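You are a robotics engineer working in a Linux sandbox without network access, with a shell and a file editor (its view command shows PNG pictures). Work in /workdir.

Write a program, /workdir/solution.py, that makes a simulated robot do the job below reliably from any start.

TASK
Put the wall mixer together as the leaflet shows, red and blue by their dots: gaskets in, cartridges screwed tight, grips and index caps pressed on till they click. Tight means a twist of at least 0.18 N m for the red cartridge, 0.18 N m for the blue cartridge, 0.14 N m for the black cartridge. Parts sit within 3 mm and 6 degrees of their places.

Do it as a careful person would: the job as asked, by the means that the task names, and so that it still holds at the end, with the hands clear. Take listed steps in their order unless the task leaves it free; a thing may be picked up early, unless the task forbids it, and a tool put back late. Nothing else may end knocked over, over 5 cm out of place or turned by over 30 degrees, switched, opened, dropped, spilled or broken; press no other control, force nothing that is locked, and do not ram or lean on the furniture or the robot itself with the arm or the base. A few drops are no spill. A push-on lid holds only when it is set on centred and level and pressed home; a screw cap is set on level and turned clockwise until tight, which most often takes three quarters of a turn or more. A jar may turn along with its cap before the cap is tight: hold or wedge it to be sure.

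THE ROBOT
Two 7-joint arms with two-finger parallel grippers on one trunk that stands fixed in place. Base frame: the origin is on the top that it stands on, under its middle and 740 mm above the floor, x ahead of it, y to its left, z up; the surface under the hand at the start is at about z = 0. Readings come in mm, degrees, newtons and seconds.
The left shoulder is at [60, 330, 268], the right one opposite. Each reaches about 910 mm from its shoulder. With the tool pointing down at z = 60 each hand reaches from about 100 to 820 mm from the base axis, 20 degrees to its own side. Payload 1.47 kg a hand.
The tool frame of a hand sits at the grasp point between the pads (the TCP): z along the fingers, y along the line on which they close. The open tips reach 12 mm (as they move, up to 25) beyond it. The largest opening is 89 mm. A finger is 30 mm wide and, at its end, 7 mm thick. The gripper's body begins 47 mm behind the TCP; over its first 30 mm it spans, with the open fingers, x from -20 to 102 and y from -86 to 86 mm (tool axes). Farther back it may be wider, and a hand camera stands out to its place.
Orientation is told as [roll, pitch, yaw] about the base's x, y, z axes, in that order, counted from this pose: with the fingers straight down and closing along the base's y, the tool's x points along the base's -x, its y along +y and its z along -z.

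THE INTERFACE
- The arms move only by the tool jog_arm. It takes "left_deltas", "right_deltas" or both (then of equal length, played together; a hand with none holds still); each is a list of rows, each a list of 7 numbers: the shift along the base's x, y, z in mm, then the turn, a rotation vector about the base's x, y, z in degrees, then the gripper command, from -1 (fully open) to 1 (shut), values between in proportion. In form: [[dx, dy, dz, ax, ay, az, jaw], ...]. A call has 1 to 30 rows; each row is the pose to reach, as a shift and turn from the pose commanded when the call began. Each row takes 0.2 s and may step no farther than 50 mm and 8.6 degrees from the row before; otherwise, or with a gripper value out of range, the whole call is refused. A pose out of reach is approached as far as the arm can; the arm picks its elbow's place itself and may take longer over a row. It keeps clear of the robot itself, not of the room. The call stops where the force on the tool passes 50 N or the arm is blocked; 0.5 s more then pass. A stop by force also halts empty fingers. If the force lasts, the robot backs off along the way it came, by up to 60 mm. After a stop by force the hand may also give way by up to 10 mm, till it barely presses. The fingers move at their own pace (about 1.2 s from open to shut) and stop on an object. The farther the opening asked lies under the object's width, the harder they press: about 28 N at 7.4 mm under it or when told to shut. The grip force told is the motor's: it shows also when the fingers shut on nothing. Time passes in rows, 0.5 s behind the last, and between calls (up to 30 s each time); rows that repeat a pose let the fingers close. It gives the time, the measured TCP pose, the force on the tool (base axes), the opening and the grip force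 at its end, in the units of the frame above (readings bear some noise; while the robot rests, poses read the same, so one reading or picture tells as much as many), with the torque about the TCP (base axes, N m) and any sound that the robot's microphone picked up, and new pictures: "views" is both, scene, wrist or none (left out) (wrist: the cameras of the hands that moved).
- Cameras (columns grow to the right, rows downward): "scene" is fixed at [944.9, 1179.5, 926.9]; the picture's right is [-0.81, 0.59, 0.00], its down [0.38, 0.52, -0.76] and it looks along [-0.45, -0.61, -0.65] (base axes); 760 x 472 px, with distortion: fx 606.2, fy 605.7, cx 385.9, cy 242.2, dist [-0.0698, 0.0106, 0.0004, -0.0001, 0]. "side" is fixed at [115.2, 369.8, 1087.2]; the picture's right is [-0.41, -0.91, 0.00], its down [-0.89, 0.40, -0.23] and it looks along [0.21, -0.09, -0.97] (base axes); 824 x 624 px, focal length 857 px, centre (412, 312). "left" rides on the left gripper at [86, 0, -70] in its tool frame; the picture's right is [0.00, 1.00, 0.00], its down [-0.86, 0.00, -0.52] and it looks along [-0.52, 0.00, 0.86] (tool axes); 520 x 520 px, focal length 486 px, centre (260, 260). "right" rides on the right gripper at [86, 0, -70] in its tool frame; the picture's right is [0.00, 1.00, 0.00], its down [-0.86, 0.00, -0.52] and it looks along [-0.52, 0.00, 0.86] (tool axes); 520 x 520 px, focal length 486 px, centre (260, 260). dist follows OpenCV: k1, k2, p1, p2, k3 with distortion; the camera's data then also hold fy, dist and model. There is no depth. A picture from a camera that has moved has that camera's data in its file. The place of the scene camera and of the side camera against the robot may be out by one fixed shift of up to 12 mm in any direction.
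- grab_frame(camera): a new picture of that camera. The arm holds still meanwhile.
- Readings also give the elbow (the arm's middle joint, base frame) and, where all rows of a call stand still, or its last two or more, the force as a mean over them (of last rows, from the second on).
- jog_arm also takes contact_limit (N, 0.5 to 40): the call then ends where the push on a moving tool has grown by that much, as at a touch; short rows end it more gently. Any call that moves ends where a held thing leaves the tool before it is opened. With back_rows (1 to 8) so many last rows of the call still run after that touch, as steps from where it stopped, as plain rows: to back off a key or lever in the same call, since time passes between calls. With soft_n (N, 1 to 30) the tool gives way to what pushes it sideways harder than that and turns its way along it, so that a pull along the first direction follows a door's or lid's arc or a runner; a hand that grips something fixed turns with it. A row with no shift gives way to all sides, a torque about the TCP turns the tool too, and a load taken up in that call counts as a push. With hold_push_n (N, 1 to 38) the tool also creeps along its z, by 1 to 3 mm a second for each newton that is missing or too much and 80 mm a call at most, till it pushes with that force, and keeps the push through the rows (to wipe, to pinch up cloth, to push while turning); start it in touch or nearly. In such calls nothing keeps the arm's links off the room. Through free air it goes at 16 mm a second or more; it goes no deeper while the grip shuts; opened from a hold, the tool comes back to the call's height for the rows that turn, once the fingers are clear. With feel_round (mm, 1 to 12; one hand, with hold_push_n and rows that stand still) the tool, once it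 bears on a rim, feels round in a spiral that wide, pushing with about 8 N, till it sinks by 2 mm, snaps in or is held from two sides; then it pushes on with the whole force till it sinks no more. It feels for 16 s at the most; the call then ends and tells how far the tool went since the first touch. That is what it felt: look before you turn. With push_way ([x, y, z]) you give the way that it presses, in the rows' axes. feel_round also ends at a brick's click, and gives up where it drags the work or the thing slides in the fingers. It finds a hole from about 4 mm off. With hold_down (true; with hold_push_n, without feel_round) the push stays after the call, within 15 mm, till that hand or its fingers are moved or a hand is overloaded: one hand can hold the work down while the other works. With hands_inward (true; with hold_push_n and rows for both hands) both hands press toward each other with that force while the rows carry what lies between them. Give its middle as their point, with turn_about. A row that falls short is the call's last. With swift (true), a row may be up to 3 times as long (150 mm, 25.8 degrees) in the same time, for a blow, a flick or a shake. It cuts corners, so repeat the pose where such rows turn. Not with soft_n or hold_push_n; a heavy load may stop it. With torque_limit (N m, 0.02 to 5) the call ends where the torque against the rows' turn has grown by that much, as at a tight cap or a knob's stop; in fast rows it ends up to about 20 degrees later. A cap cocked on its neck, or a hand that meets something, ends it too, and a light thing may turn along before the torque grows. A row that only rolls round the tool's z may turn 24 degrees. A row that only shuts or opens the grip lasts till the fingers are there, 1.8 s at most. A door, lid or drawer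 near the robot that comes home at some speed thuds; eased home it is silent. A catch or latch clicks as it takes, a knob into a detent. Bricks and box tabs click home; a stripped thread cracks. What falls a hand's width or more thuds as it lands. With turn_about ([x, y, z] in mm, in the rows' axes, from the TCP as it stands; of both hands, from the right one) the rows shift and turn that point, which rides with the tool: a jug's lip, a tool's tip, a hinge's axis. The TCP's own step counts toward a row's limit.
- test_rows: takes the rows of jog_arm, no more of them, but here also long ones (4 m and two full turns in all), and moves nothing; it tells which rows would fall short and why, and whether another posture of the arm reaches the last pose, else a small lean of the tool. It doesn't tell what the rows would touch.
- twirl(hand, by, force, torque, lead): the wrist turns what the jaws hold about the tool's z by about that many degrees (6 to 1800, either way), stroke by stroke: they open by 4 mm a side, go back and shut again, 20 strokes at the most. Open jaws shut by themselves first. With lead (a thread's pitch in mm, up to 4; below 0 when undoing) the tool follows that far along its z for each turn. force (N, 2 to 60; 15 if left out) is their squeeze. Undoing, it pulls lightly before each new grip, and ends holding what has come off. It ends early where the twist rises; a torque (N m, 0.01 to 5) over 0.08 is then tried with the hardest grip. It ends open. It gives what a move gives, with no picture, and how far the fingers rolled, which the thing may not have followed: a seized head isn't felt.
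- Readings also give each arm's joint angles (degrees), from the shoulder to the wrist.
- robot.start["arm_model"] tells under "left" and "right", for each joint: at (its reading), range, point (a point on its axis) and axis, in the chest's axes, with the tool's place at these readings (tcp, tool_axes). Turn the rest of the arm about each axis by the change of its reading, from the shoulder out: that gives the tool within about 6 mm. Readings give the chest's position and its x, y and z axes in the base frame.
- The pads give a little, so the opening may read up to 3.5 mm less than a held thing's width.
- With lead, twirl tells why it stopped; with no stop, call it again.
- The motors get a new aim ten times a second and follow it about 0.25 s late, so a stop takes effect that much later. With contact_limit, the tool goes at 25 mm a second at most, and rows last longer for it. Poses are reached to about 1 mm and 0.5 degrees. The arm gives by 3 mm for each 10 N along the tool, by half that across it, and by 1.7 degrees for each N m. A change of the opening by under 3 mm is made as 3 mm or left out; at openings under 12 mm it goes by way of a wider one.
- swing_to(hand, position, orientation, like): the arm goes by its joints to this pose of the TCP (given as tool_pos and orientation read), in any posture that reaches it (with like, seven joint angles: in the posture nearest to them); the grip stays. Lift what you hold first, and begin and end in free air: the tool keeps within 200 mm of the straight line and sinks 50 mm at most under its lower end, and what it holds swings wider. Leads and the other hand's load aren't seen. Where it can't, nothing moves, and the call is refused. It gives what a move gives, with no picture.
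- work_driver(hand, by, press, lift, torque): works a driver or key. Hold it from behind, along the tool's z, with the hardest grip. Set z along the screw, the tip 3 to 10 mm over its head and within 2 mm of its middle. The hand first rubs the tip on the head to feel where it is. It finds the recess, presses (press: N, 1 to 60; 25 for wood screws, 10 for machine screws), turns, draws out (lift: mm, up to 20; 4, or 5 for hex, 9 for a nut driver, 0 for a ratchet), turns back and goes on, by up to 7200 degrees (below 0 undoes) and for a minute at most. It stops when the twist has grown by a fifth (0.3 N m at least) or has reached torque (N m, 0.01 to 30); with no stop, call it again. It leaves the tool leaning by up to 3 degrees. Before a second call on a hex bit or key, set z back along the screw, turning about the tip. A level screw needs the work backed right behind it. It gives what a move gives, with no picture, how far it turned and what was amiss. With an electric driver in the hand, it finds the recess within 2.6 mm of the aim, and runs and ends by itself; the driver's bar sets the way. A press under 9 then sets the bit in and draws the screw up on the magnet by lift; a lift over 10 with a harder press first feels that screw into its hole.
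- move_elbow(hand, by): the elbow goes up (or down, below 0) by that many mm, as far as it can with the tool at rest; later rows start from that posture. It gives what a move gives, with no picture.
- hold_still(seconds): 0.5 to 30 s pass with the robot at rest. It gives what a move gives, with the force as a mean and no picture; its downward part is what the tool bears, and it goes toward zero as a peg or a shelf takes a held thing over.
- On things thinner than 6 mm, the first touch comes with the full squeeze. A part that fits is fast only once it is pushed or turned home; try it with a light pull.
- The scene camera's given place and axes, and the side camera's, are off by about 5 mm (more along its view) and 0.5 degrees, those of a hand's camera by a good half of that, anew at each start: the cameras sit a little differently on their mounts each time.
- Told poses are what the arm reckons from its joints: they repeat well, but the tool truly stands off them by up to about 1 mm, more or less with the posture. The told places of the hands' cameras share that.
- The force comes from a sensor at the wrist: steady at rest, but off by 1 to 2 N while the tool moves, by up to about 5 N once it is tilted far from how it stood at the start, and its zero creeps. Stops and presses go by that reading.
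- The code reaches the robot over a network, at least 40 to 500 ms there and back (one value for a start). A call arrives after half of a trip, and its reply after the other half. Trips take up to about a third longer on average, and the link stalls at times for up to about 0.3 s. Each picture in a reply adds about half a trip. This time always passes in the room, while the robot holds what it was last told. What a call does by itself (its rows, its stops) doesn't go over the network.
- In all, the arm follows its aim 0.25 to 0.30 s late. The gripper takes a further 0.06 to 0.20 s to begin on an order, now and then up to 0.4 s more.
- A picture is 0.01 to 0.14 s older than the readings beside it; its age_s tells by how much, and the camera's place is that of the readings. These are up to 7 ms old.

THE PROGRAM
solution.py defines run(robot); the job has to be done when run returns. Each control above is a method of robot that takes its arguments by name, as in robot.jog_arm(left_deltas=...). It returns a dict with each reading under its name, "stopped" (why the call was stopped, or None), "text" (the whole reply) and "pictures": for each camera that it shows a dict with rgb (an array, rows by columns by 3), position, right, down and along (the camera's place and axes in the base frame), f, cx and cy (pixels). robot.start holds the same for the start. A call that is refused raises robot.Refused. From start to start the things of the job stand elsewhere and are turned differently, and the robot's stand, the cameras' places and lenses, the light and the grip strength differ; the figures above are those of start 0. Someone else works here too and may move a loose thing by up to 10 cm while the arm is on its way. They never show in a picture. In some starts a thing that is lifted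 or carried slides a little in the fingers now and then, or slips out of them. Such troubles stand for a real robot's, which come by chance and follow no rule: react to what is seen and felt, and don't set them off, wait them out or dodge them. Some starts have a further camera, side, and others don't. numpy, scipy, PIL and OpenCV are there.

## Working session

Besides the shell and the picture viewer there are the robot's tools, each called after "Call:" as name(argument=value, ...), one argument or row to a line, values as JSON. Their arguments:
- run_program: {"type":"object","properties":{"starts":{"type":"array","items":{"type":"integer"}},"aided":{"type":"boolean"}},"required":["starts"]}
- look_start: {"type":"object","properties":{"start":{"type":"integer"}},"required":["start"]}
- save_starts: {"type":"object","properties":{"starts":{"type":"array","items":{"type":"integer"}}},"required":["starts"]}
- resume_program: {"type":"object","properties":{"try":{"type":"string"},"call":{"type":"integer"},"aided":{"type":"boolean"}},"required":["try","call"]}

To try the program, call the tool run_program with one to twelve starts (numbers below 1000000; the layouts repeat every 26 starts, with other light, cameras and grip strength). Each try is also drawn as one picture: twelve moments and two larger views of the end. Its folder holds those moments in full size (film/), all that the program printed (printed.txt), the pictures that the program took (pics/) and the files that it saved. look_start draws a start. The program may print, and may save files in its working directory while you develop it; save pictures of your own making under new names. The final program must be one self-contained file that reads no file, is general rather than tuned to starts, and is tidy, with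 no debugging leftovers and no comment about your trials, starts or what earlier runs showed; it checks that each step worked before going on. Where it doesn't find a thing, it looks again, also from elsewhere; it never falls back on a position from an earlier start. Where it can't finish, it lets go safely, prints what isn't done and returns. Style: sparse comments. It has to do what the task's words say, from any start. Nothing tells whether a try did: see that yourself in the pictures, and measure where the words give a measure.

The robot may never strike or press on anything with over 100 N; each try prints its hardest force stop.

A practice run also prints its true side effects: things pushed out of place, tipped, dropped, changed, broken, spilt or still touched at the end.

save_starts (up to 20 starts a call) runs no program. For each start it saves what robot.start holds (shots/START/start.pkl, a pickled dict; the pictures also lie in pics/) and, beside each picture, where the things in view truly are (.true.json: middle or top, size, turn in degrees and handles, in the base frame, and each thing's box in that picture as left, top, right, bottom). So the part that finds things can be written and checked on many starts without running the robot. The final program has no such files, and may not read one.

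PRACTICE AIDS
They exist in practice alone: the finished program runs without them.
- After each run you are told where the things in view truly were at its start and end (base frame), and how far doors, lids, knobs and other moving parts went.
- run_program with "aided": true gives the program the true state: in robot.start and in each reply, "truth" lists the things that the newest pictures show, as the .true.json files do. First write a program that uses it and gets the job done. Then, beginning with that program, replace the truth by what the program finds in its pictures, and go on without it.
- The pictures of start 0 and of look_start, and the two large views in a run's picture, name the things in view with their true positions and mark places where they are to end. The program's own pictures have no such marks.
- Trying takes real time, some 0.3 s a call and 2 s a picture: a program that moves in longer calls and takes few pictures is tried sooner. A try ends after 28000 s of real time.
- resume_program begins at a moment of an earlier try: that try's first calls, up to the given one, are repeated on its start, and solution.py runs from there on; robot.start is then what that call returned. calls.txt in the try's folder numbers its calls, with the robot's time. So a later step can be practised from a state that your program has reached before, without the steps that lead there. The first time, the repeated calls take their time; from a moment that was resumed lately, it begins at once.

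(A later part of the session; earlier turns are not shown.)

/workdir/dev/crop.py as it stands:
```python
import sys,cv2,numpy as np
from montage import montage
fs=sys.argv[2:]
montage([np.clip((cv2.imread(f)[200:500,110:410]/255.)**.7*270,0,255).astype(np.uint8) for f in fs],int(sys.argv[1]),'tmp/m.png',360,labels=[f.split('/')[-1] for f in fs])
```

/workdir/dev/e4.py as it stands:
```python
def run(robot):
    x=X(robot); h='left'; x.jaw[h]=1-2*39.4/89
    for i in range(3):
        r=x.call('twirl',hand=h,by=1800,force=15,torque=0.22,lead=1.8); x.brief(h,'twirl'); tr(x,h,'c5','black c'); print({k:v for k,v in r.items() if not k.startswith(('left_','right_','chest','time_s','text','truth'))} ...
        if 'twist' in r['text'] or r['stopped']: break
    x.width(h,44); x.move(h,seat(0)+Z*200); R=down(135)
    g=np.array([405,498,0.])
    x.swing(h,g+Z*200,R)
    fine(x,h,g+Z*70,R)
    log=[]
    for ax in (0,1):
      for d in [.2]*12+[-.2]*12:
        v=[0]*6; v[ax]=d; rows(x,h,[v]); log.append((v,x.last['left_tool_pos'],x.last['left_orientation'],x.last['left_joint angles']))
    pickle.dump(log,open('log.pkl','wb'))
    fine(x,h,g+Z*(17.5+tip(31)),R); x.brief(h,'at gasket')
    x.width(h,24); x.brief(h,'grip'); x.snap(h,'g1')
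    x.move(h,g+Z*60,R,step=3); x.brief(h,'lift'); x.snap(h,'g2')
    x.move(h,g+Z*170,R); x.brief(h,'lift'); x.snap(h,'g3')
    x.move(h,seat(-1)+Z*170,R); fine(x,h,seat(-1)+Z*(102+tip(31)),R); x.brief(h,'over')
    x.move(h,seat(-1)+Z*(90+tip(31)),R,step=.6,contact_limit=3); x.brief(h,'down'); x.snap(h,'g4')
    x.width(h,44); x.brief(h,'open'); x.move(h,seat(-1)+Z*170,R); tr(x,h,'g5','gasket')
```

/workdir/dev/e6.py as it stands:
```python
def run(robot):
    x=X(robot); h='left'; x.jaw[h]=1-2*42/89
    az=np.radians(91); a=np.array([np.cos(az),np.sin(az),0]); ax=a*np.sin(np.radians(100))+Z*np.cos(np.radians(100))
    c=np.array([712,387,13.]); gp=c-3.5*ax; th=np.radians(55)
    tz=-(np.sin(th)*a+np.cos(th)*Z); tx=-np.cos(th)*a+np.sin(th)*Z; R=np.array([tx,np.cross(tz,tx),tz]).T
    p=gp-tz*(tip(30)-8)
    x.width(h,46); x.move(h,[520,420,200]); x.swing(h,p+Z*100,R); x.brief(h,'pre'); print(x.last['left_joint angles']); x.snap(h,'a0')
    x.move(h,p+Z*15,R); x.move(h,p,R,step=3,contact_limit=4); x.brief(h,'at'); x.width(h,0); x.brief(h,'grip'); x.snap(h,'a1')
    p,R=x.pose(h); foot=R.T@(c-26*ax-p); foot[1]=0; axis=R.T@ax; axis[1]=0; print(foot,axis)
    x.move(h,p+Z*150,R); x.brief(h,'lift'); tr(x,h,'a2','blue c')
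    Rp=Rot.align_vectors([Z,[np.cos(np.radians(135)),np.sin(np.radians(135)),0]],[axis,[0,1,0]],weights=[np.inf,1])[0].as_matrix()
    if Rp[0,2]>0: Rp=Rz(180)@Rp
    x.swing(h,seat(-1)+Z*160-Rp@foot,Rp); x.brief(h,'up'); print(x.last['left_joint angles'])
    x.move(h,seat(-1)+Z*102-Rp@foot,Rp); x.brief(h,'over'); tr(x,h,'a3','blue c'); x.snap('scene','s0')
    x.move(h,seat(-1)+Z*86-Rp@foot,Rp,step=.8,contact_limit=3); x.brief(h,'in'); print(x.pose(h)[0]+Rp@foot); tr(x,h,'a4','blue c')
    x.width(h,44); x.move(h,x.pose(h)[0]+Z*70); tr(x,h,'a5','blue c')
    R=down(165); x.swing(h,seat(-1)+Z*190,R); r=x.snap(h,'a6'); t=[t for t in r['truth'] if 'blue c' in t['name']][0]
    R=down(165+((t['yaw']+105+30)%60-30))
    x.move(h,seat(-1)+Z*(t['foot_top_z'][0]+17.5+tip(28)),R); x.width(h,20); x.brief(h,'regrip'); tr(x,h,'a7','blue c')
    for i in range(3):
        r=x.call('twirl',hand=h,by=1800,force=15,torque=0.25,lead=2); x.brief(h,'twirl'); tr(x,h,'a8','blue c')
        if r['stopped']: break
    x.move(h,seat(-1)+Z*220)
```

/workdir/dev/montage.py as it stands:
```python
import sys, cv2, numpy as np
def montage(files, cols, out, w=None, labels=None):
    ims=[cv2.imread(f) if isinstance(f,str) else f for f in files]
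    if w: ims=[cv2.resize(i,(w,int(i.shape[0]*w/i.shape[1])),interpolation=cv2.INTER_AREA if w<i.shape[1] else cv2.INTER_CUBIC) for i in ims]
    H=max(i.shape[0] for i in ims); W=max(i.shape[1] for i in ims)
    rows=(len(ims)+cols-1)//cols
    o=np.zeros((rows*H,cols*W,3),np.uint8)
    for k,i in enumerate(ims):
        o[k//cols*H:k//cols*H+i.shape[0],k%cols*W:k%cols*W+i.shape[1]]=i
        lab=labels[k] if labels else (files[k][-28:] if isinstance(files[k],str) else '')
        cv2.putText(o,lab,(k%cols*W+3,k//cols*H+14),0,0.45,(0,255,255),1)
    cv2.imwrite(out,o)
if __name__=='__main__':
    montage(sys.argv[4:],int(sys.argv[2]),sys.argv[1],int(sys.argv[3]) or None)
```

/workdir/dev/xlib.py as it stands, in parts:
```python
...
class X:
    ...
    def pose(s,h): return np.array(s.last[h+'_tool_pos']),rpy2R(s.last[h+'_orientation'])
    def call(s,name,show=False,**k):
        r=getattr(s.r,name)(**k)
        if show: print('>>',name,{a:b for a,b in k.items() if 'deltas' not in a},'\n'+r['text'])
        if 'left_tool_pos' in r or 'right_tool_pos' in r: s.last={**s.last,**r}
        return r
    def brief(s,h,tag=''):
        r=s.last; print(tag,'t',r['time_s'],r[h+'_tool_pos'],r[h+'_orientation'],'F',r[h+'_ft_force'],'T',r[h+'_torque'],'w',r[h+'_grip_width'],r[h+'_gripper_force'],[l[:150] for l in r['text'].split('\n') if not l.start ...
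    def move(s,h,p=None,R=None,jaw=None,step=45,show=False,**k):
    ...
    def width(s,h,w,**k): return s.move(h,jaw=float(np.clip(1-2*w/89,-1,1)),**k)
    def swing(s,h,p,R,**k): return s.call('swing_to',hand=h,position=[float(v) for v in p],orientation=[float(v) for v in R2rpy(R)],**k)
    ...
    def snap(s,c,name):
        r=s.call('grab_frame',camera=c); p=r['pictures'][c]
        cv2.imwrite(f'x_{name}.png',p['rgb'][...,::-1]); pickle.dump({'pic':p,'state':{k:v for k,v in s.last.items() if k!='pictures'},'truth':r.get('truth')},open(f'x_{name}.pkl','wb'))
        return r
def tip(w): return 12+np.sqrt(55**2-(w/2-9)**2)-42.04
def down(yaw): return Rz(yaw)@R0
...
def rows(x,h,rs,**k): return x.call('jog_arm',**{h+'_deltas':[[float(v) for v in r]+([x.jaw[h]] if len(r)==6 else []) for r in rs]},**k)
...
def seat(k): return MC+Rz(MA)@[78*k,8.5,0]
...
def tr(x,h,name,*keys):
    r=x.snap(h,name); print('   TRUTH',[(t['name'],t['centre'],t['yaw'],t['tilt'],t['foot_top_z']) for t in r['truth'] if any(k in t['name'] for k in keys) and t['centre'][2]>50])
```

Call:
resume_program(
  try="012_start0",
  call=21,
  aided=true,
)

```text
start 0: the program ran to its end; ended at 267 s after 31 calls; force stops 0; side effects: none; picture: runs/013_start0/film.png
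truly, at the start (base frame, mm): fibre gasket middle [406.0, 497.0, 20.0], turned -139.0 degrees; chrome sleeve middle [261.0, 297.0, 16.0], turned -178.0 degrees; fibre gasket middle [353.0, 452.0, 20.0], turned -139.0 degrees; chrome sleeve middle [233.0, -25.0, 16.0], turned -16.0 degrees; chrome sleeve middle [109.0, 13.0, 16.0], turned 147.0 degrees; red cartridge middle [511.0, 384.0, 13.0], turned -83.0 degrees; red banded grip middle [54.0, 178.0, 15.0], turned -73.0 degrees; red index cap middle [598.0, 659.0, 5.0], turned -50.0 degrees; blue cartridge middle [712.0, 387.0, 13.0], turned 91.0 degrees; blue banded grip middle [272.0, 60.0, 15.0], turned -170.0 degrees; blue index cap middle [664.0, 550.0, 5.0], turned -54.0 degrees; black cartridge middle [415.0, 433.0, 32.0], turned -105.0 degrees; black diverter grip middle [204.0, 100.0, 14.0], turned 55.0 degrees; wall mixer leaflet middle [520.0, 14.0, 133.0], turned -129.0 degrees; cartridge block middle [397.0, 455.0, 11.0], turned -139.0 degrees
truly, at the end (base frame, mm): fibre gasket middle [444.0, 303.0, 98.0], turned 157.0 degrees; chrome sleeve middle [261.0, 297.0, 16.0], turned -178.0 degrees; fibre gasket middle [353.0, 452.0, 20.0], turned -139.0 degrees; chrome sleeve middle [233.0, -25.0, 16.0], turned -16.0 degrees; chrome sleeve middle [109.0, 13.0, 16.0], turned 147.0 degrees; red cartridge middle [511.0, 384.0, 13.0], turned -83.0 degrees; red banded grip middle [54.0, 178.0, 15.0], turned -73.0 degrees; red index cap middle [598.0, 659.0, 5.0], turned -50.0 degrees; blue cartridge middle [444.0, 302.0, 112.0], turned 114.0 degrees; blue banded grip middle [272.0, 60.0, 15.0], turned -170.0 degrees; blue index cap middle [664.0, 550.0, 5.0], turned -54.0 degrees; black cartridge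 middle [415.0, 433.0, 32.0], turned -105.0 degrees; black diverter grip middle [204.0, 100.0, 14.0], turned 55.0 degrees; cartridge block middle [397.0, 455.0, 11.0], turned -139.0 degrees; wall mixer leaflet middle [520.0, 14.0, 133.0], turned -129.0 degrees
pre t 41.3 [712.0, 397.4, 123.2] [-0.3, 55.1, 90.6] F [0.9, -0.4, 0.2] T [0.03, 0.05, -0.09] w 46.0 0.0 []
[-21.2, 64.1, -4.1, 47.3, 53.0, 95.5, -121.0]
at t 45.5 [712.3, 397.1, 25.3] [-0.1, 54.8, 90.8] F [0.3, -0.3, 4.1] T [-0.03, 0.2, -0.14] w 46.4 0.7 []
grip t 47.5 [712.3, 397.8, 26.3] [-0.1, 55.2, 90.8] F [-0.7, 0.4, 5.9] T [0.03, 0.17, -0.17] w 30.0 28.3 []
[13.55983115  0.         34.9026251 ] [-0.70463079  0.         -0.70957073]
lift t 50.0 [711.8, 396.9, 173.5] [0.1, 55.1, 91.0] F [0.8, -0.2, 0.0] T [0.07, 0.05, -0.09] w 30.0 28.0 []
   TRUTH [('blue cartridge', [712.0, 386.0, 160.0], 91.0, 100, [141.0, 180.0])]
up t 55.5 [454.8, 313.7, 194.4] [0.1, -44.7, -135.0] F [0.7, 0.5, 0.3] T [0.01, 0.0, -0.01] w 30.0 28.0 []
[1.4, 17.9, -15.2, 104.2, 25.7, 98.9, 24.8]
over t 56.8 [455.7, 313.0, 136.3] [0.2, -44.7, -135.2] F [0.6, 0.4, 0.3] T [0.02, -0.02, -0.02] w 30.0 27.7 []
   TRUTH [('blue cartridge', [445.0, 302.0, 128.0], 45.0, 1, [102.0, 154.0])]
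in t 62.9 [455.5, 313.7, 122.7] [0.1, -44.7, -135.1] F [1.1, 0.6, 0.8] T [0.08, -0.01, -0.06] w 30.0 27.6 ["stopped in row 20 (left hand): the force on the tool changed by as much as was asked; the commanded pose now lies on the row's line, as far along as t"]
[444.91330964 303.11330964  88.3793614 ]
   TRUTH [('blue cartridge', [445.0, 303.0, 115.0], 45.0, 1, [88.0, 141.0])]
   TRUTH [('blue cartridge', [445.0, 303.0, 112.0], 45.0, 0, [86.0, 138.0])]
regrip t 73.8 [444.3, 303.1, 128.0] [-0.2, -0.2, 135.1] F [0.0, -0.2, 0.1] T [0.04, 0.0, 0.0] w 26.1 16.7 []
   TRUTH [('blue cartridge', [445.0, 303.0, 112.0], 45.0, 0, [86.0, 138.0])]
twirl t 138.7 [444.1, 303.2, 127.0] [-0.4, -0.7, 14.7] F [-0.2, -0.3, -1.0] T [0.03, -0.03, 0.0] w 39.4 0.1 ['fingers rolled: 1020.0', 'strokes: 7']
   TRUTH [('blue cartridge', [444.0, 303.0, 112.0], 104.0, 0, [86.0, 138.0])]
twirl t 201.6 [444.0, 302.4, 128.9] [-0.6, -0.5, 24.1] F [-0.2, -0.4, -1.0] T [0.05, -0.03, 0.02] w 39.4 0.1 ['fingers rolled: 890.0', 'strokes: 6']
   TRUTH [('blue cartridge', [444.0, 302.0, 112.0], -66.0, 0, [86.0, 138.0])]
twirl t 264.5 [443.8, 302.4, 130.3] [-0.9, -0.9, 23.9] F [0.0, -0.1, -0.6] T [0.0, -0.01, 0.01] w 39.4 0.1 ['fingers rolled: 900.0', 'strokes: 6']
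   TRUTH [('blue cartridge', [444.0, 302.0, 112.0], 114.0, 0, [86.0, 138.0])]
```

```bash
cd /workdir && sed -n 9,14p runs/012_start0/calls.txt; python3 - <<'E'
s=open('dev/e6.py').read().replace('seat(-1)','seat(1)')
s=s.replace("x.jaw[h]=1-2*42/89\n","""x.jaw[h]=1-2*31.1/89; R=x.pose(h)[1]
    x.move(h,seat(1)+Z*150,R,step=25); x.move(h,seat(1)+Z*(99+tip(31)),R,step=10); tr(x,h,'g0','gask')
    rows(x,h,[[0,0,-.5*i,0,0,0] for i in range(1,16)],contact_limit=3)
    x.width(h,42); x.move(h,seat(1)+Z*200,R); tr(x,h,'g1','gask')
""").replace("if Rp[0,2]>0","if Rp[0,2]<0").replace("range(3)","range(2)")
s+='''    R=down(135)
    for name,c,w,tz,top,push in (('sleeve',[233,-25,0],41,14,140,5),('blue b',[272,60,0],45,9,140,36),('blue i',[664,550,0],21,2.5,165,36)):
        c=np.array(c); x.width(h,w+14); x.swing(h,c+Z*220,R); x.move(h,c+Z*(tz+tip(w)),R); x.width(h,w-8); x.brief(h,name); x.snap(h,name[-1]+'0')
        off=x.pose(h)[0]-c; off-=R[:,1]*(off@R[:,1])
        x.move(h,c+Z*220,R); x.brief(h,'lift'); tr(x,h,name[-1]+'1',name)
        x.swing(h,seat(1)+Z*220,R); x.move(h,seat(1)+Z*top+off,R); tr(x,h,name[-1]+'2',name)
        x.move(h,seat(1)+Z*(top-58)+off,R,step=2,contact_limit=3); x.brief(h,'touch'); print(x.pose(h)[0]-off-seat(1)); tr(x,h,name[-1]+'3',name)
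        if push>5:
            rows(x,h,[[0]*6]*10,hold_push_n=push); x.brief(h,'push'); print(x.pose(h)[0]-off-seat(1)); tr(x,h,name[-1]+'4',name)
        x.width(h,w+12); x.move(h,seat(1)+Z*220,R); tr(x,h,name[-1]+'5',name)
'''
open('dev/e7.py','w').write(s)
E
cat dev/xlib.py dev/e7.py > solution.py
```

```text
9 18.6 s jog_arm
10 20.5 s jog_arm
11 20.9 s grab_frame
12 22.9 s jog_arm
13 23.3 s grab_frame
14 26.0 s jog_arm
```

Call:
resume_program(
  try="012_start0",
  call=13,
  aided=true,
)

```text
start 0: the program ran to its end; ended at 231 s after 83 calls; force stops 0; side effects: none; picture: runs/014_start0/film.png
truly, at the start (base frame, mm): fibre gasket middle [406.0, 497.0, 20.0], turned -139.0 degrees; chrome sleeve middle [261.0, 297.0, 16.0], turned -178.0 degrees; fibre gasket middle [353.0, 452.0, 20.0], turned -139.0 degrees; chrome sleeve middle [233.0, -25.0, 16.0], turned -16.0 degrees; chrome sleeve middle [109.0, 13.0, 16.0], turned 147.0 degrees; red cartridge middle [511.0, 384.0, 13.0], turned -83.0 degrees; red banded grip middle [54.0, 178.0, 15.0], turned -73.0 degrees; red index cap middle [598.0, 659.0, 5.0], turned -50.0 degrees; blue cartridge middle [712.0, 387.0, 13.0], turned 91.0 degrees; blue banded grip middle [272.0, 60.0, 15.0], turned -170.0 degrees; blue index cap middle [664.0, 550.0, 5.0], turned -54.0 degrees; black cartridge middle [415.0, 433.0, 32.0], turned -105.0 degrees; black diverter grip middle [204.0, 100.0, 14.0], turned 55.0 degrees; wall mixer leaflet middle [520.0, 14.0, 133.0], turned -129.0 degrees; cartridge block middle [397.0, 455.0, 11.0], turned -139.0 degrees
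truly, at the end (base frame, mm): fibre gasket middle [334.0, 192.0, 98.0], turned -139.0 degrees; chrome sleeve middle [261.0, 297.0, 16.0], turned -178.0 degrees; fibre gasket middle [353.0, 452.0, 20.0], turned -139.0 degrees; chrome sleeve middle [334.0, 193.0, 104.0], turned -16.0 degrees; chrome sleeve middle [109.0, 13.0, 16.0], turned 147.0 degrees; red cartridge middle [511.0, 384.0, 13.0], turned -83.0 degrees; red banded grip middle [54.0, 178.0, 15.0], turned -73.0 degrees; red index cap middle [598.0, 659.0, 5.0], turned -50.0 degrees; blue cartridge middle [334.0, 192.0, 112.0], turned -136.0 degrees; blue banded grip middle [334.0, 192.0, 142.0], turned 180.0 degrees; blue index cap middle [334.0, 192.0, 157.0], turned -60.0 degrees; black cartridge middle [415.0, 433.0, 32.0], turned -105.0 degrees; black diverter grip middle [204.0, 100.0, 14.0], turned 55.0 degrees; wall mixer leaflet middle [520.0, 14.0, 133.0], turned -129.0 degrees; cartridge block middle [397.0, 455.0, 11.0], turned -139.0 degrees
d): the force on the tool changed by as much as was asked; the commanded pose now lies on the row's line, as far along as t"]
[ 0.54052628  0.26759944 88.        ]
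   TRUTH [('chrome sleeve', [334.0, 193.0, 104.0], -16.0, 0, [88.0, 119.0])]
   TRUTH [('chrome sleeve', [334.0, 193.0, 104.0], -16.0, 0, [88.0, 119.0])]
blue b t 187.6 [270.9, 59.9, 32.9] [-0.1, 0.0, 135.0] F [0.2, -0.5, -0.2] T [0.05, 0.01, 0.02] w 44.9 27.2 []
lift t 190.2 [272.4, 60.8, 219.5] [0.1, 0.0, 135.1] F [0.0, -0.3, -1.4] T [0.03, -0.01, 0.01] w 44.9 27.7 []
   TRUTH [('blue banded grip', [273.0, 60.0, 202.0], -170.0, 0, [187.0, 217.0])]
   TRUTH [('blue banded grip', [334.0, 192.0, 155.0], -170.0, 0, [140.0, 170.0])]
touch t 196.0 [333.7, 192.6, 168.7] [0.1, 0.0, 135.0] F [-1.0, -0.2, -0.3] T [0.06, 0.01, 0.01] w 44.9 27.1 ["stopped in row 4 (left hand): the force on the tool changed by as much as was asked; the commanded pose now lies on the row's line, as far along as th"]
[ -0.15947372  -0.23240056 135.8       ]
   TRUTH [('blue banded grip', [335.0, 192.0, 151.0], -170.0, 0, [136.0, 166.0])]
push t 199.5 [336.5, 189.4, 134.5] [-0.1, 0.5, 134.9] F [-5.8, -2.6, 20.0] T [-0.06, 0.18, 0.0] w 43.3 24.0 ['heard: snap']
[  2.64052628  -3.43240056 101.6       ]
   TRUTH [('blue banded grip', [334.0, 192.0, 142.0], 180.0, 0, [126.0, 157.0])]
   TRUTH [('blue banded grip', [334.0, 192.0, 142.0], 180.0, 0, [127.0, 157.0])]
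blue i t 212.7 [663.4, 549.6, 28.0] [-0.2, 0.3, 134.9] F [-0.1, -0.1, -0.6] T [0.01, -0.02, 0.01] w 20.7 27.3 []
lift t 215.4 [664.6, 549.2, 219.6] [-0.3, -0.1, 134.9] F [-0.1, -0.5, -0.4] T [0.06, -0.04, 0.01] w 20.7 27.2 []
   TRUTH [('blue index cap', [665.0, 549.0, 197.0], -54.0, 0, [192.0, 202.0])]
   TRUTH [('blue index cap', [334.0, 192.0, 170.0], -54.0, 0, [165.0, 175.0])]
touch t 222.9 [334.4, 192.4, 183.0] [-0.1, 0.0, 135.3] F [-1.0, -0.1, -0.6] T [0.01, -0.09, 0.02] w 20.7 27.0 ["stopped in row 7 (left hand): the force on the tool changed by as much as was asked; the commanded pose now lies on the row's line, as far along as th"]
[ 1.40526285e-01 -3.24005609e-02  1.55000000e+02]
   TRUTH [('blue index cap', [335.0, 192.0, 160.0], -54.0, 0, [155.0, 165.0])]
push t 226.5 [335.8, 191.0, 175.7] [0.0, 0.0, 135.3] F [-14.4, 5.9, 35.3] T [0.24, 0.43, 0.03] w 20.3 27.5 []
[  1.54052628  -1.43240056 147.7       ]
   TRUTH [('blue index cap', [335.0, 192.0, 157.0], -60.0, 0, [152.0, 162.0])]
   TRUTH [('blue index cap', [334.0, 192.0, 157.0], -60.0, 0, [152.0, 162.0])]
```

```bash
cd /workdir; sed -e 's/"stopped in row[^"]*"/STOP/' runs/014_start0/printed.txt | sed -n '1,2p;12,30p' | cut -c1-260; ./py dev/crop.py 5 runs/014_start0/x_{g1,a0,a1,a3,a6,a8,e1,e5,b1,b3,b5,i1,i3,i4,i5}.png
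```

```text
   TRUTH [('fibre gasket', [335.0, 192.0, 103.0], -139.0, 0, [101.0, 105.0])]
   TRUTH [('fibre gasket', [334.0, 192.0, 98.0], -139.0, 0, [96.0, 100.0])]
over t 59.1 [323.9, 181.9, 136.0] [0.0, -44.8, 44.8] F [-0.5, -1.4, -2.2] T [0.25, -0.18, 0.06] w 30.0 28.1 []
   TRUTH [('blue cartridge', [334.0, 193.0, 128.0], -135.0, 1, [101.0, 154.0])]
in t 63.3 [323.7, 181.8, 130.2] [0.2, -44.8, 44.8] F [-0.7, -1.6, -2.6] T [0.29, -0.19, 0.08] w 30.0 27.7 [STOP]
[334.15649427 192.25649427  96.35203143]
   TRUTH [('blue cartridge', [335.0, 193.0, 122.0], -135.0, 1, [96.0, 148.0])]
   TRUTH [('blue cartridge', [334.0, 192.0, 117.0], -135.0, 0, [91.0, 143.0])]
regrip t 74.3 [334.0, 192.1, 132.5] [-0.2, -0.2, 135.0] F [-0.6, -0.6, 0.1] T [0.07, -0.08, 0.0] w 26.1 16.7 []
   TRUTH [('blue cartridge', [334.0, 192.0, 117.0], -135.0, 0, [91.0, 143.0])]
twirl t 148.1 [333.6, 192.3, 127.4] [0.3, -0.2, 15.3] F [0.0, 0.1, -1.0] T [-0.02, 0.0, 0.01] w 39.4 0.1 ['fingers rolled: 1029.0', 'strokes: 8', 'stopped: the twist at the wrist rose to the torque asked for']
   TRUTH [('blue cartridge', [334.0, 192.0, 112.0], -136.0, 0, [86.0, 138.0])]
sleeve t 159.4 [232.4, -24.0, 37.0] [0.0, 0.0, 134.9] F [-0.2, 0.1, -0.3] T [-0.03, -0.03, 0.01] w 40.6 26.9 []
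lift t 161.9 [232.8, -24.7, 220.7] [0.0, 0.0, 134.9] F [0.1, -0.2, -1.1] T [0.01, 0.01, 0.0] w 40.6 27.4 []
   TRUTH [('chrome sleeve', [234.0, -26.0, 199.0], -16.0, 0, [184.0, 215.0])]
   TRUTH [('chrome sleeve', [334.0, 194.0, 155.0], -15.0, 0, [139.0, 170.0])]
touch t 174.3 [334.1, 193.4, 125.0] [0.0, 0.1, 135.1] F [-0.2, -0.4, -0.2] T [0.01, -0.06, 0.0] w 40.6 27.2 [STOP]
[ 0.54052628  0.26759944 88.        ]
   TRUTH [('chrome sleeve', [334.0, 193.0, 104.0], -16.0, 0, [88.0, 119.0])]
   TRUTH [('chrome sleeve', [334.0, 193.0, 104.0], -16.0, 0, [88.0, 119.0])]
blue b t 187.6 [270.9, 59.9, 32.9] [-0.1, 0.0, 135.0] F [0.2, -0.5, -0.2] T [0.05, 0.01, 0.02] w 44.9 27.2 []
```

View /workdir/tmp/m.png

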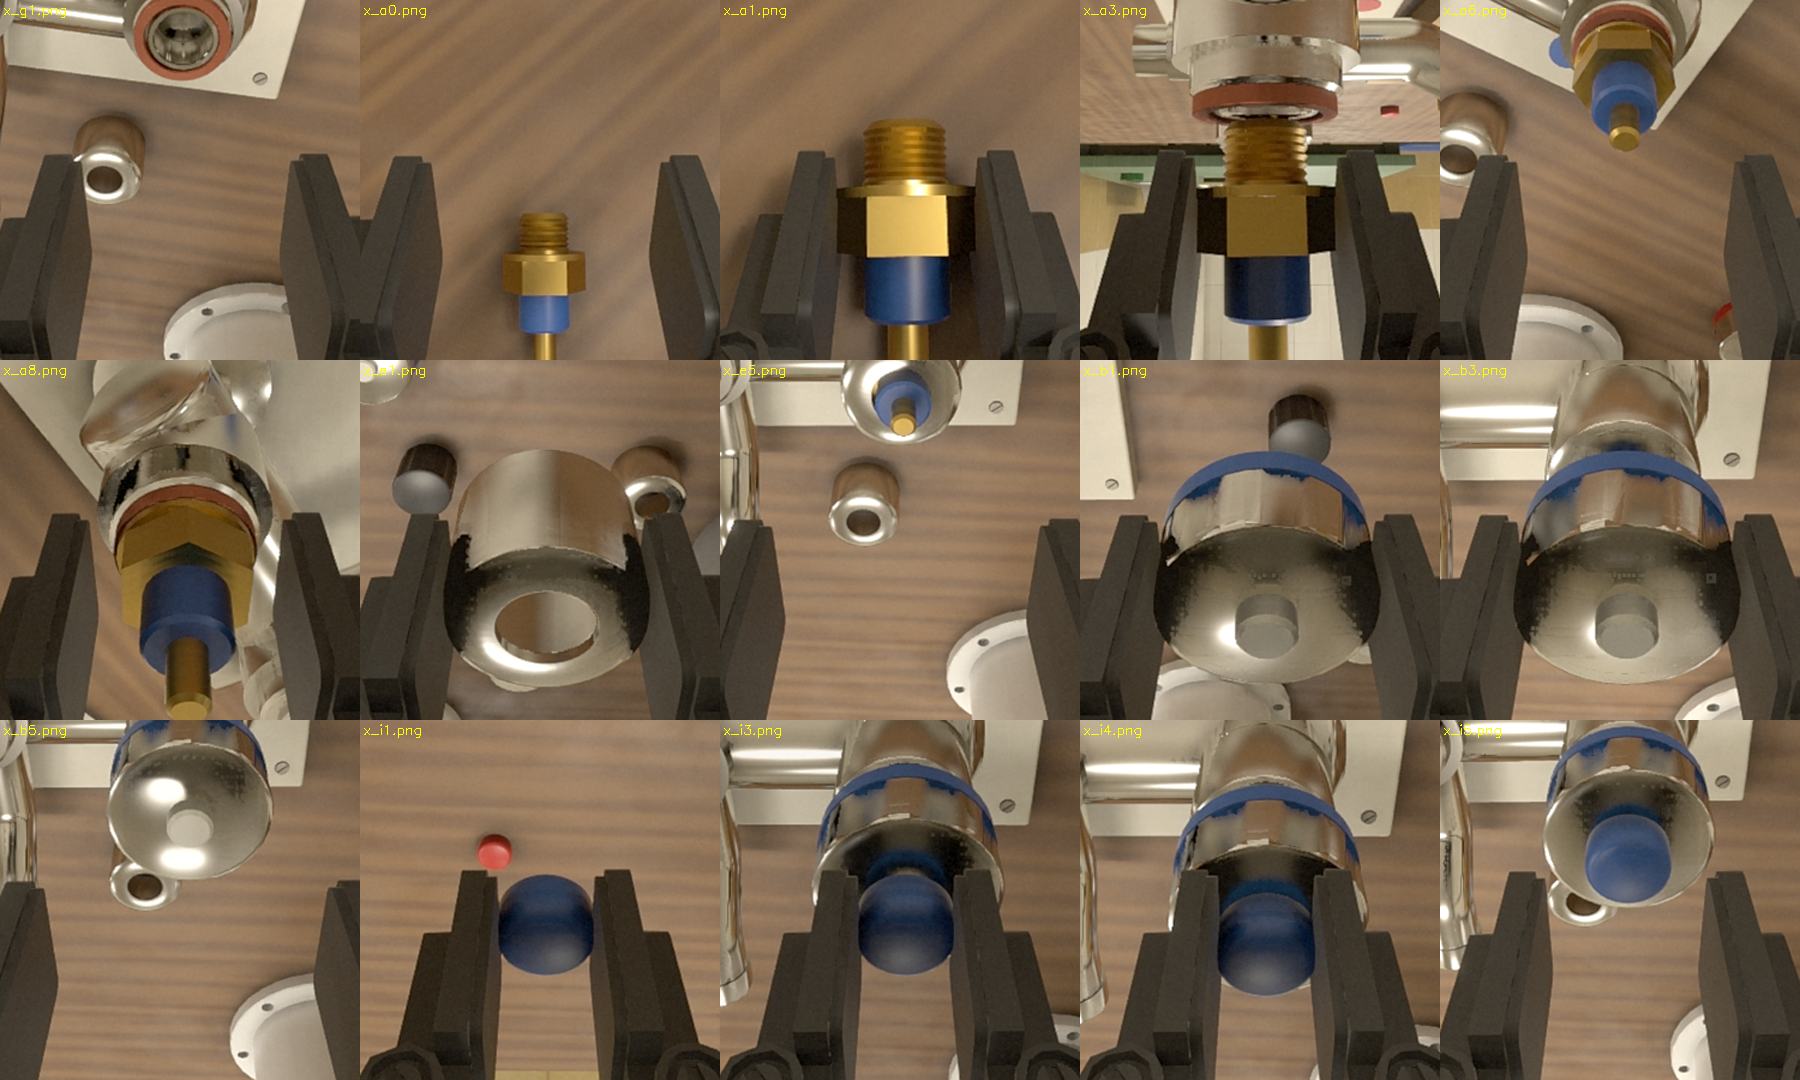

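```bash
cd /workdir && cat > dev/e8.py <<'E'
def run(robot):
    x=X(robot); h='left'; R=down(135)
    x.width(h,0); x.brief(h,'shut'); x.move(h,seat(1)+Z*(167+24),R)
    x.move(h,seat(1)+Z*(155+24),R,step=1,contact_limit=3); x.brief(h,'touch')
    for f in (20,30,38):
        rows(x,h,[[0]*6]*6,hold_push_n=f); x.brief(h,'push')
    x.move(h,seat(1)+Z*230,R,jaw=0); tr(x,h,'p','blue')
    R=down(165); g=np.array([415,433,0.])
    x.move(h,g+Z*230,R); x.move(h,g+Z*(23.5+tip(28)),R); x.width(h,18)
    x.move(h,g+Z*170,R); R=down(225); x.move(h,seat(0)+Z*170,R); x.move(h,seat(0)+Z*(102+17.5+tip(28)),R)
    x.move(h,seat(0)+Z*(80+17.5+tip(28)),R,step=.8,contact_limit=3); x.brief(h,'down'); print(x.last['left_joint angles'])
    for i in range(5):
        x.width(h,36); a=[[0,0,0,0,0,24*(j+1)] for j in range(5 if i==0 else 10)]; rows(x,h,a); j=x.last['left_joint angles']; x.width(h,22)
        r=rows(x,h,[[0,0,-(j+1)*24*1.8/360,0,0,-24*(j+1)] for j in range(10)],torque_limit=.15); x.brief(h,'stroke'); print(j,x.last['left_joint angles'])
        if r['stopped']: break
    for t in (.25,.4,.6,.9):
        x.call('twirl',hand=h,by=180,force=15,torque=t,lead=1.8); x.brief(h,f'twirl {t}'); tr(x,h,'c5','black c')
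E
cat dev/xlib.py dev/e8.py > solution.py; tail -1 runs/014_start0/calls.txt
```

```text
96 231.1 s grab_frame
```

Call:
resume_program(
  try="014_start0",
  call=96,
  aided=true,
)

```text
start 0: the program ran to its end; ended at 355 s after 43 calls; force stops 0; side effects: none; picture: runs/015_start0/film.png
truly, at the start (base frame, mm): fibre gasket middle [406.0, 497.0, 20.0], turned -139.0 degrees; chrome sleeve middle [261.0, 297.0, 16.0], turned -178.0 degrees; fibre gasket middle [353.0, 452.0, 20.0], turned -139.0 degrees; chrome sleeve middle [233.0, -25.0, 16.0], turned -16.0 degrees; chrome sleeve middle [109.0, 13.0, 16.0], turned 147.0 degrees; red cartridge middle [511.0, 384.0, 13.0], turned -83.0 degrees; red banded grip middle [54.0, 178.0, 15.0], turned -73.0 degrees; red index cap middle [598.0, 659.0, 5.0], turned -50.0 degrees; blue cartridge middle [712.0, 387.0, 13.0], turned 91.0 degrees; blue banded grip middle [272.0, 60.0, 15.0], turned -170.0 degrees; blue index cap middle [664.0, 550.0, 5.0], turned -54.0 degrees; black cartridge middle [415.0, 433.0, 32.0], turned -105.0 degrees; black diverter grip middle [204.0, 100.0, 14.0], turned 55.0 degrees; wall mixer leaflet middle [520.0, 14.0, 133.0], turned -129.0 degrees; cartridge block middle [397.0, 455.0, 11.0], turned -139.0 degrees
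truly, at the end (base frame, mm): chrome sleeve middle [261.0, 297.0, 16.0], turned -178.0 degrees; fibre gasket middle [353.0, 452.0, 20.0], turned -139.0 degrees; chrome sleeve middle [334.0, 193.0, 104.0], turned -16.0 degrees; chrome sleeve middle [109.0, 13.0, 16.0], turned 147.0 degrees; red cartridge middle [511.0, 384.0, 13.0], turned -83.0 degrees; red banded grip middle [54.0, 178.0, 15.0], turned -73.0 degrees; red index cap middle [598.0, 659.0, 5.0], turned -50.0 degrees; blue cartridge middle [334.0, 192.0, 112.0], turned -136.0 degrees; blue banded grip middle [334.0, 192.0, 142.0], turned 180.0 degrees; blue index cap middle [334.0, 192.0, 156.0], turned -60.0 degrees; black cartridge middle [389.0, 247.0, 111.0], turned -45.0 degrees; black diverter grip middle [204.0, 100.0, 14.0], turned 55.0 degrees; cartridge block middle [396.0, 455.0, 11.0], turned -139.0 degrees; wall mixer leaflet middle [520.0, 14.0, 133.0], turned -129.0 degrees
.9] F [-0.2, -0.4, -0.7] T [0.0, 0.01, 0.02] w 26.1 27.1 ["stopped in row 9 (left hand): the force on the tool changed by as much as was asked; the commanded pose now lies on the row's line, as far along as th"]
[12.1, -17.8, 1.9, 150.9, 1.0, 46.8, 58.2]
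stroke t 269.5 [388.7, 248.1, 138.4] [0.2, -0.1, 105.3] F [-3.0, 0.0, 1.2] T [0.09, -0.09, 0.05] w 26.1 18.5 []
[-6.8, -19.1, 21.0, 150.8, 9.0, 47.4, 172.1] [28.5, -18.2, -14.6, 150.8, -6.2, 47.3, -55.8]
stroke t 278.8 [388.8, 248.2, 136.6] [0.2, -0.2, 105.0] F [-3.1, 1.3, 1.0] T [0.01, -0.1, 0.04] w 26.1 17.9 []
[-6.1, -18.8, 20.3, 150.9, 8.6, 47.0, 172.3] [29.3, -18.1, -15.4, 150.9, -6.6, 47.0, -55.9]
stroke t 287.9 [388.7, 248.2, 135.6] [0.1, -0.2, 105.0] F [-2.9, 0.4, 1.0] T [0.05, -0.07, 0.05] w 26.1 18.2 []
[-5.2, -18.6, 19.3, 150.9, 8.3, 46.8, 172.7] [27.4, -17.8, -13.5, 151.0, -5.8, 46.8, -56.4]
stroke t 297.0 [388.9, 247.9, 134.4] [0.1, -0.2, 105.2] F [-2.9, 1.2, 0.9] T [-0.02, -0.11, 0.04] w 26.1 18.7 []
[-7.0, -18.6, 21.2, 151.1, 9.1, 46.7, 171.9] [28.0, -17.8, -14.1, 151.1, -6.0, 46.4, -56.0]
stroke t 305.6 [389.1, 247.6, 134.2] [-0.1, -0.1, -127.1] F [0.9, 1.2, -0.5] T [0.07, -0.08, -0.15] w 26.1 18.5 ['stopped in row 7 (left hand): the torque grew by the amount asked; the commanded pose is now the measured one']
[-6.0, -18.3, 20.2, 151.1, 8.5, 46.4, 172.4] [9.1, -17.3, 5.0, 151.2, 2.2, 46.1, 65.2]
twirl 0.25 t 317.5 [389.4, 247.8, 134.1] [0.0, -0.1, -134.8] F [-0.5, -0.3, -0.7] T [0.04, -0.07, 0.01] w 39.4 0.0 ['fingers rolled: 1.0', 'strokes: 2', 'stopped: the twist at the wrist rose to the torque asked for']
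   TRUTH [('black cartridge', [389.0, 247.0, 111.0], -44.0, 0, [85.0, 137.0])]
twirl 0.4 t 330.8 [389.5, 247.9, 133.9] [0.0, -0.1, -135.6] F [-0.9, -0.4, -0.4] T [0.06, -0.13, 0.02] w 39.4 0.0 ['fingers rolled: 1.0', 'strokes: 2', 'stopped: the twist at the wrist rose to the torque asked for']
   TRUTH [('black cartridge', [389.0, 247.0, 111.0], -45.0, 0, [85.0, 137.0])]
twirl 0.6 t 344.1 [389.2, 247.7, 133.8] [0.0, -0.1, -137.3] F [-0.6, -0.2, -0.8] T [0.03, -0.1, 0.02] w 39.8 0.0 ['fingers rolled: 0.0', 'strokes: 2', 'stopped: the twist at the wrist rose to the torque asked for']
   TRUTH [('black cartridge', [389.0, 247.0, 111.0], -45.0, 0, [85.0, 137.0])]
twirl 0.9 t 354.2 [388.9, 247.7, 133.6] [-0.1, 0.3, 42.8] F [-0.4, -0.3, -0.5] T [0.04, -0.05, 0.02] w 40.6 0.0 ['fingers rolled: 180.0', 'strokes: 2']
   TRUTH [('black cartridge', [389.0, 247.0, 111.0], -45.0, 0, [85.0, 137.0])]
```

```bash
cd /workdir; sed -e 's/"stopped in row[^"]*"/STOP/' runs/015_start0/printed.txt | head -12 | cut -c1-220
```

```text
shut t 233.0 [333.3, 194.0, 201.8] [0.1, -0.1, 134.8] F [0.1, 0.0, -0.8] T [0.0, 0.01, 0.01] w 0.0 22.2 []
touch t 236.6 [334.6, 191.8, 186.4] [0.1, 0.1, 135.0] F [-0.6, -0.4, 0.0] T [0.04, -0.11, 0.02] w 0.0 22.2 [STOP]
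push t 238.9 [335.2, 191.4, 186.0] [0.1, 0.1, 135.0] F [-9.2, 3.5, 20.6] T [0.13, 0.16, 0.02] w 0.0 21.7 []
push t 241.1 [334.7, 191.7, 184.7] [0.1, 0.0, 135.0] F [-13.1, 5.9, 29.3] T [0.26, 0.38, 0.04] w 0.0 22.0 ['heard: snap']
push t 243.2 [334.8, 191.7, 184.6] [0.1, 0.0, 135.0] F [-16.9, 7.9, 37.7] T [0.32, 0.49, 0.04] w 0.0 22.1 []
   TRUTH [('blue cartridge', [334.0, 192.0, 112.0], -136.0, 0, [86.0, 138.0]), ('blue banded grip', [334.0, 192.0, 142.0], 180.0, 0, [127.0, 157.0]), ('blue index cap', [334.0, 192.0, 156.0], -60.0, 0, [151.0, 161.0])]
down t 261.3 [389.8, 247.8, 138.8] [0.2, -0.1, -134.9] F [-0.2, -0.4, -0.7] T [0.0, 0.01, 0.02] w 26.1 27.1 [STOP]
[12.1, -17.8, 1.9, 150.9, 1.0, 46.8, 58.2]
stroke t 269.5 [388.7, 248.1, 138.4] [0.2, -0.1, 105.3] F [-3.0, 0.0, 1.2] T [0.09, -0.09, 0.05] w 26.1 18.5 []
[-6.8, -19.1, 21.0, 150.8, 9.0, 47.4, 172.1] [28.5, -18.2, -14.6, 150.8, -6.2, 47.3, -55.8]
stroke t 278.8 [388.8, 248.2, 136.6] [0.2, -0.2, 105.0] F [-3.1, 1.3, 1.0] T [0.01, -0.1, 0.04] w 26.1 17.9 []
[-6.1, -18.8, 20.3, 150.9, 8.6, 47.0, 172.3] [29.3, -18.1, -15.4, 150.9, -6.6, 47.0, -55.9]
```

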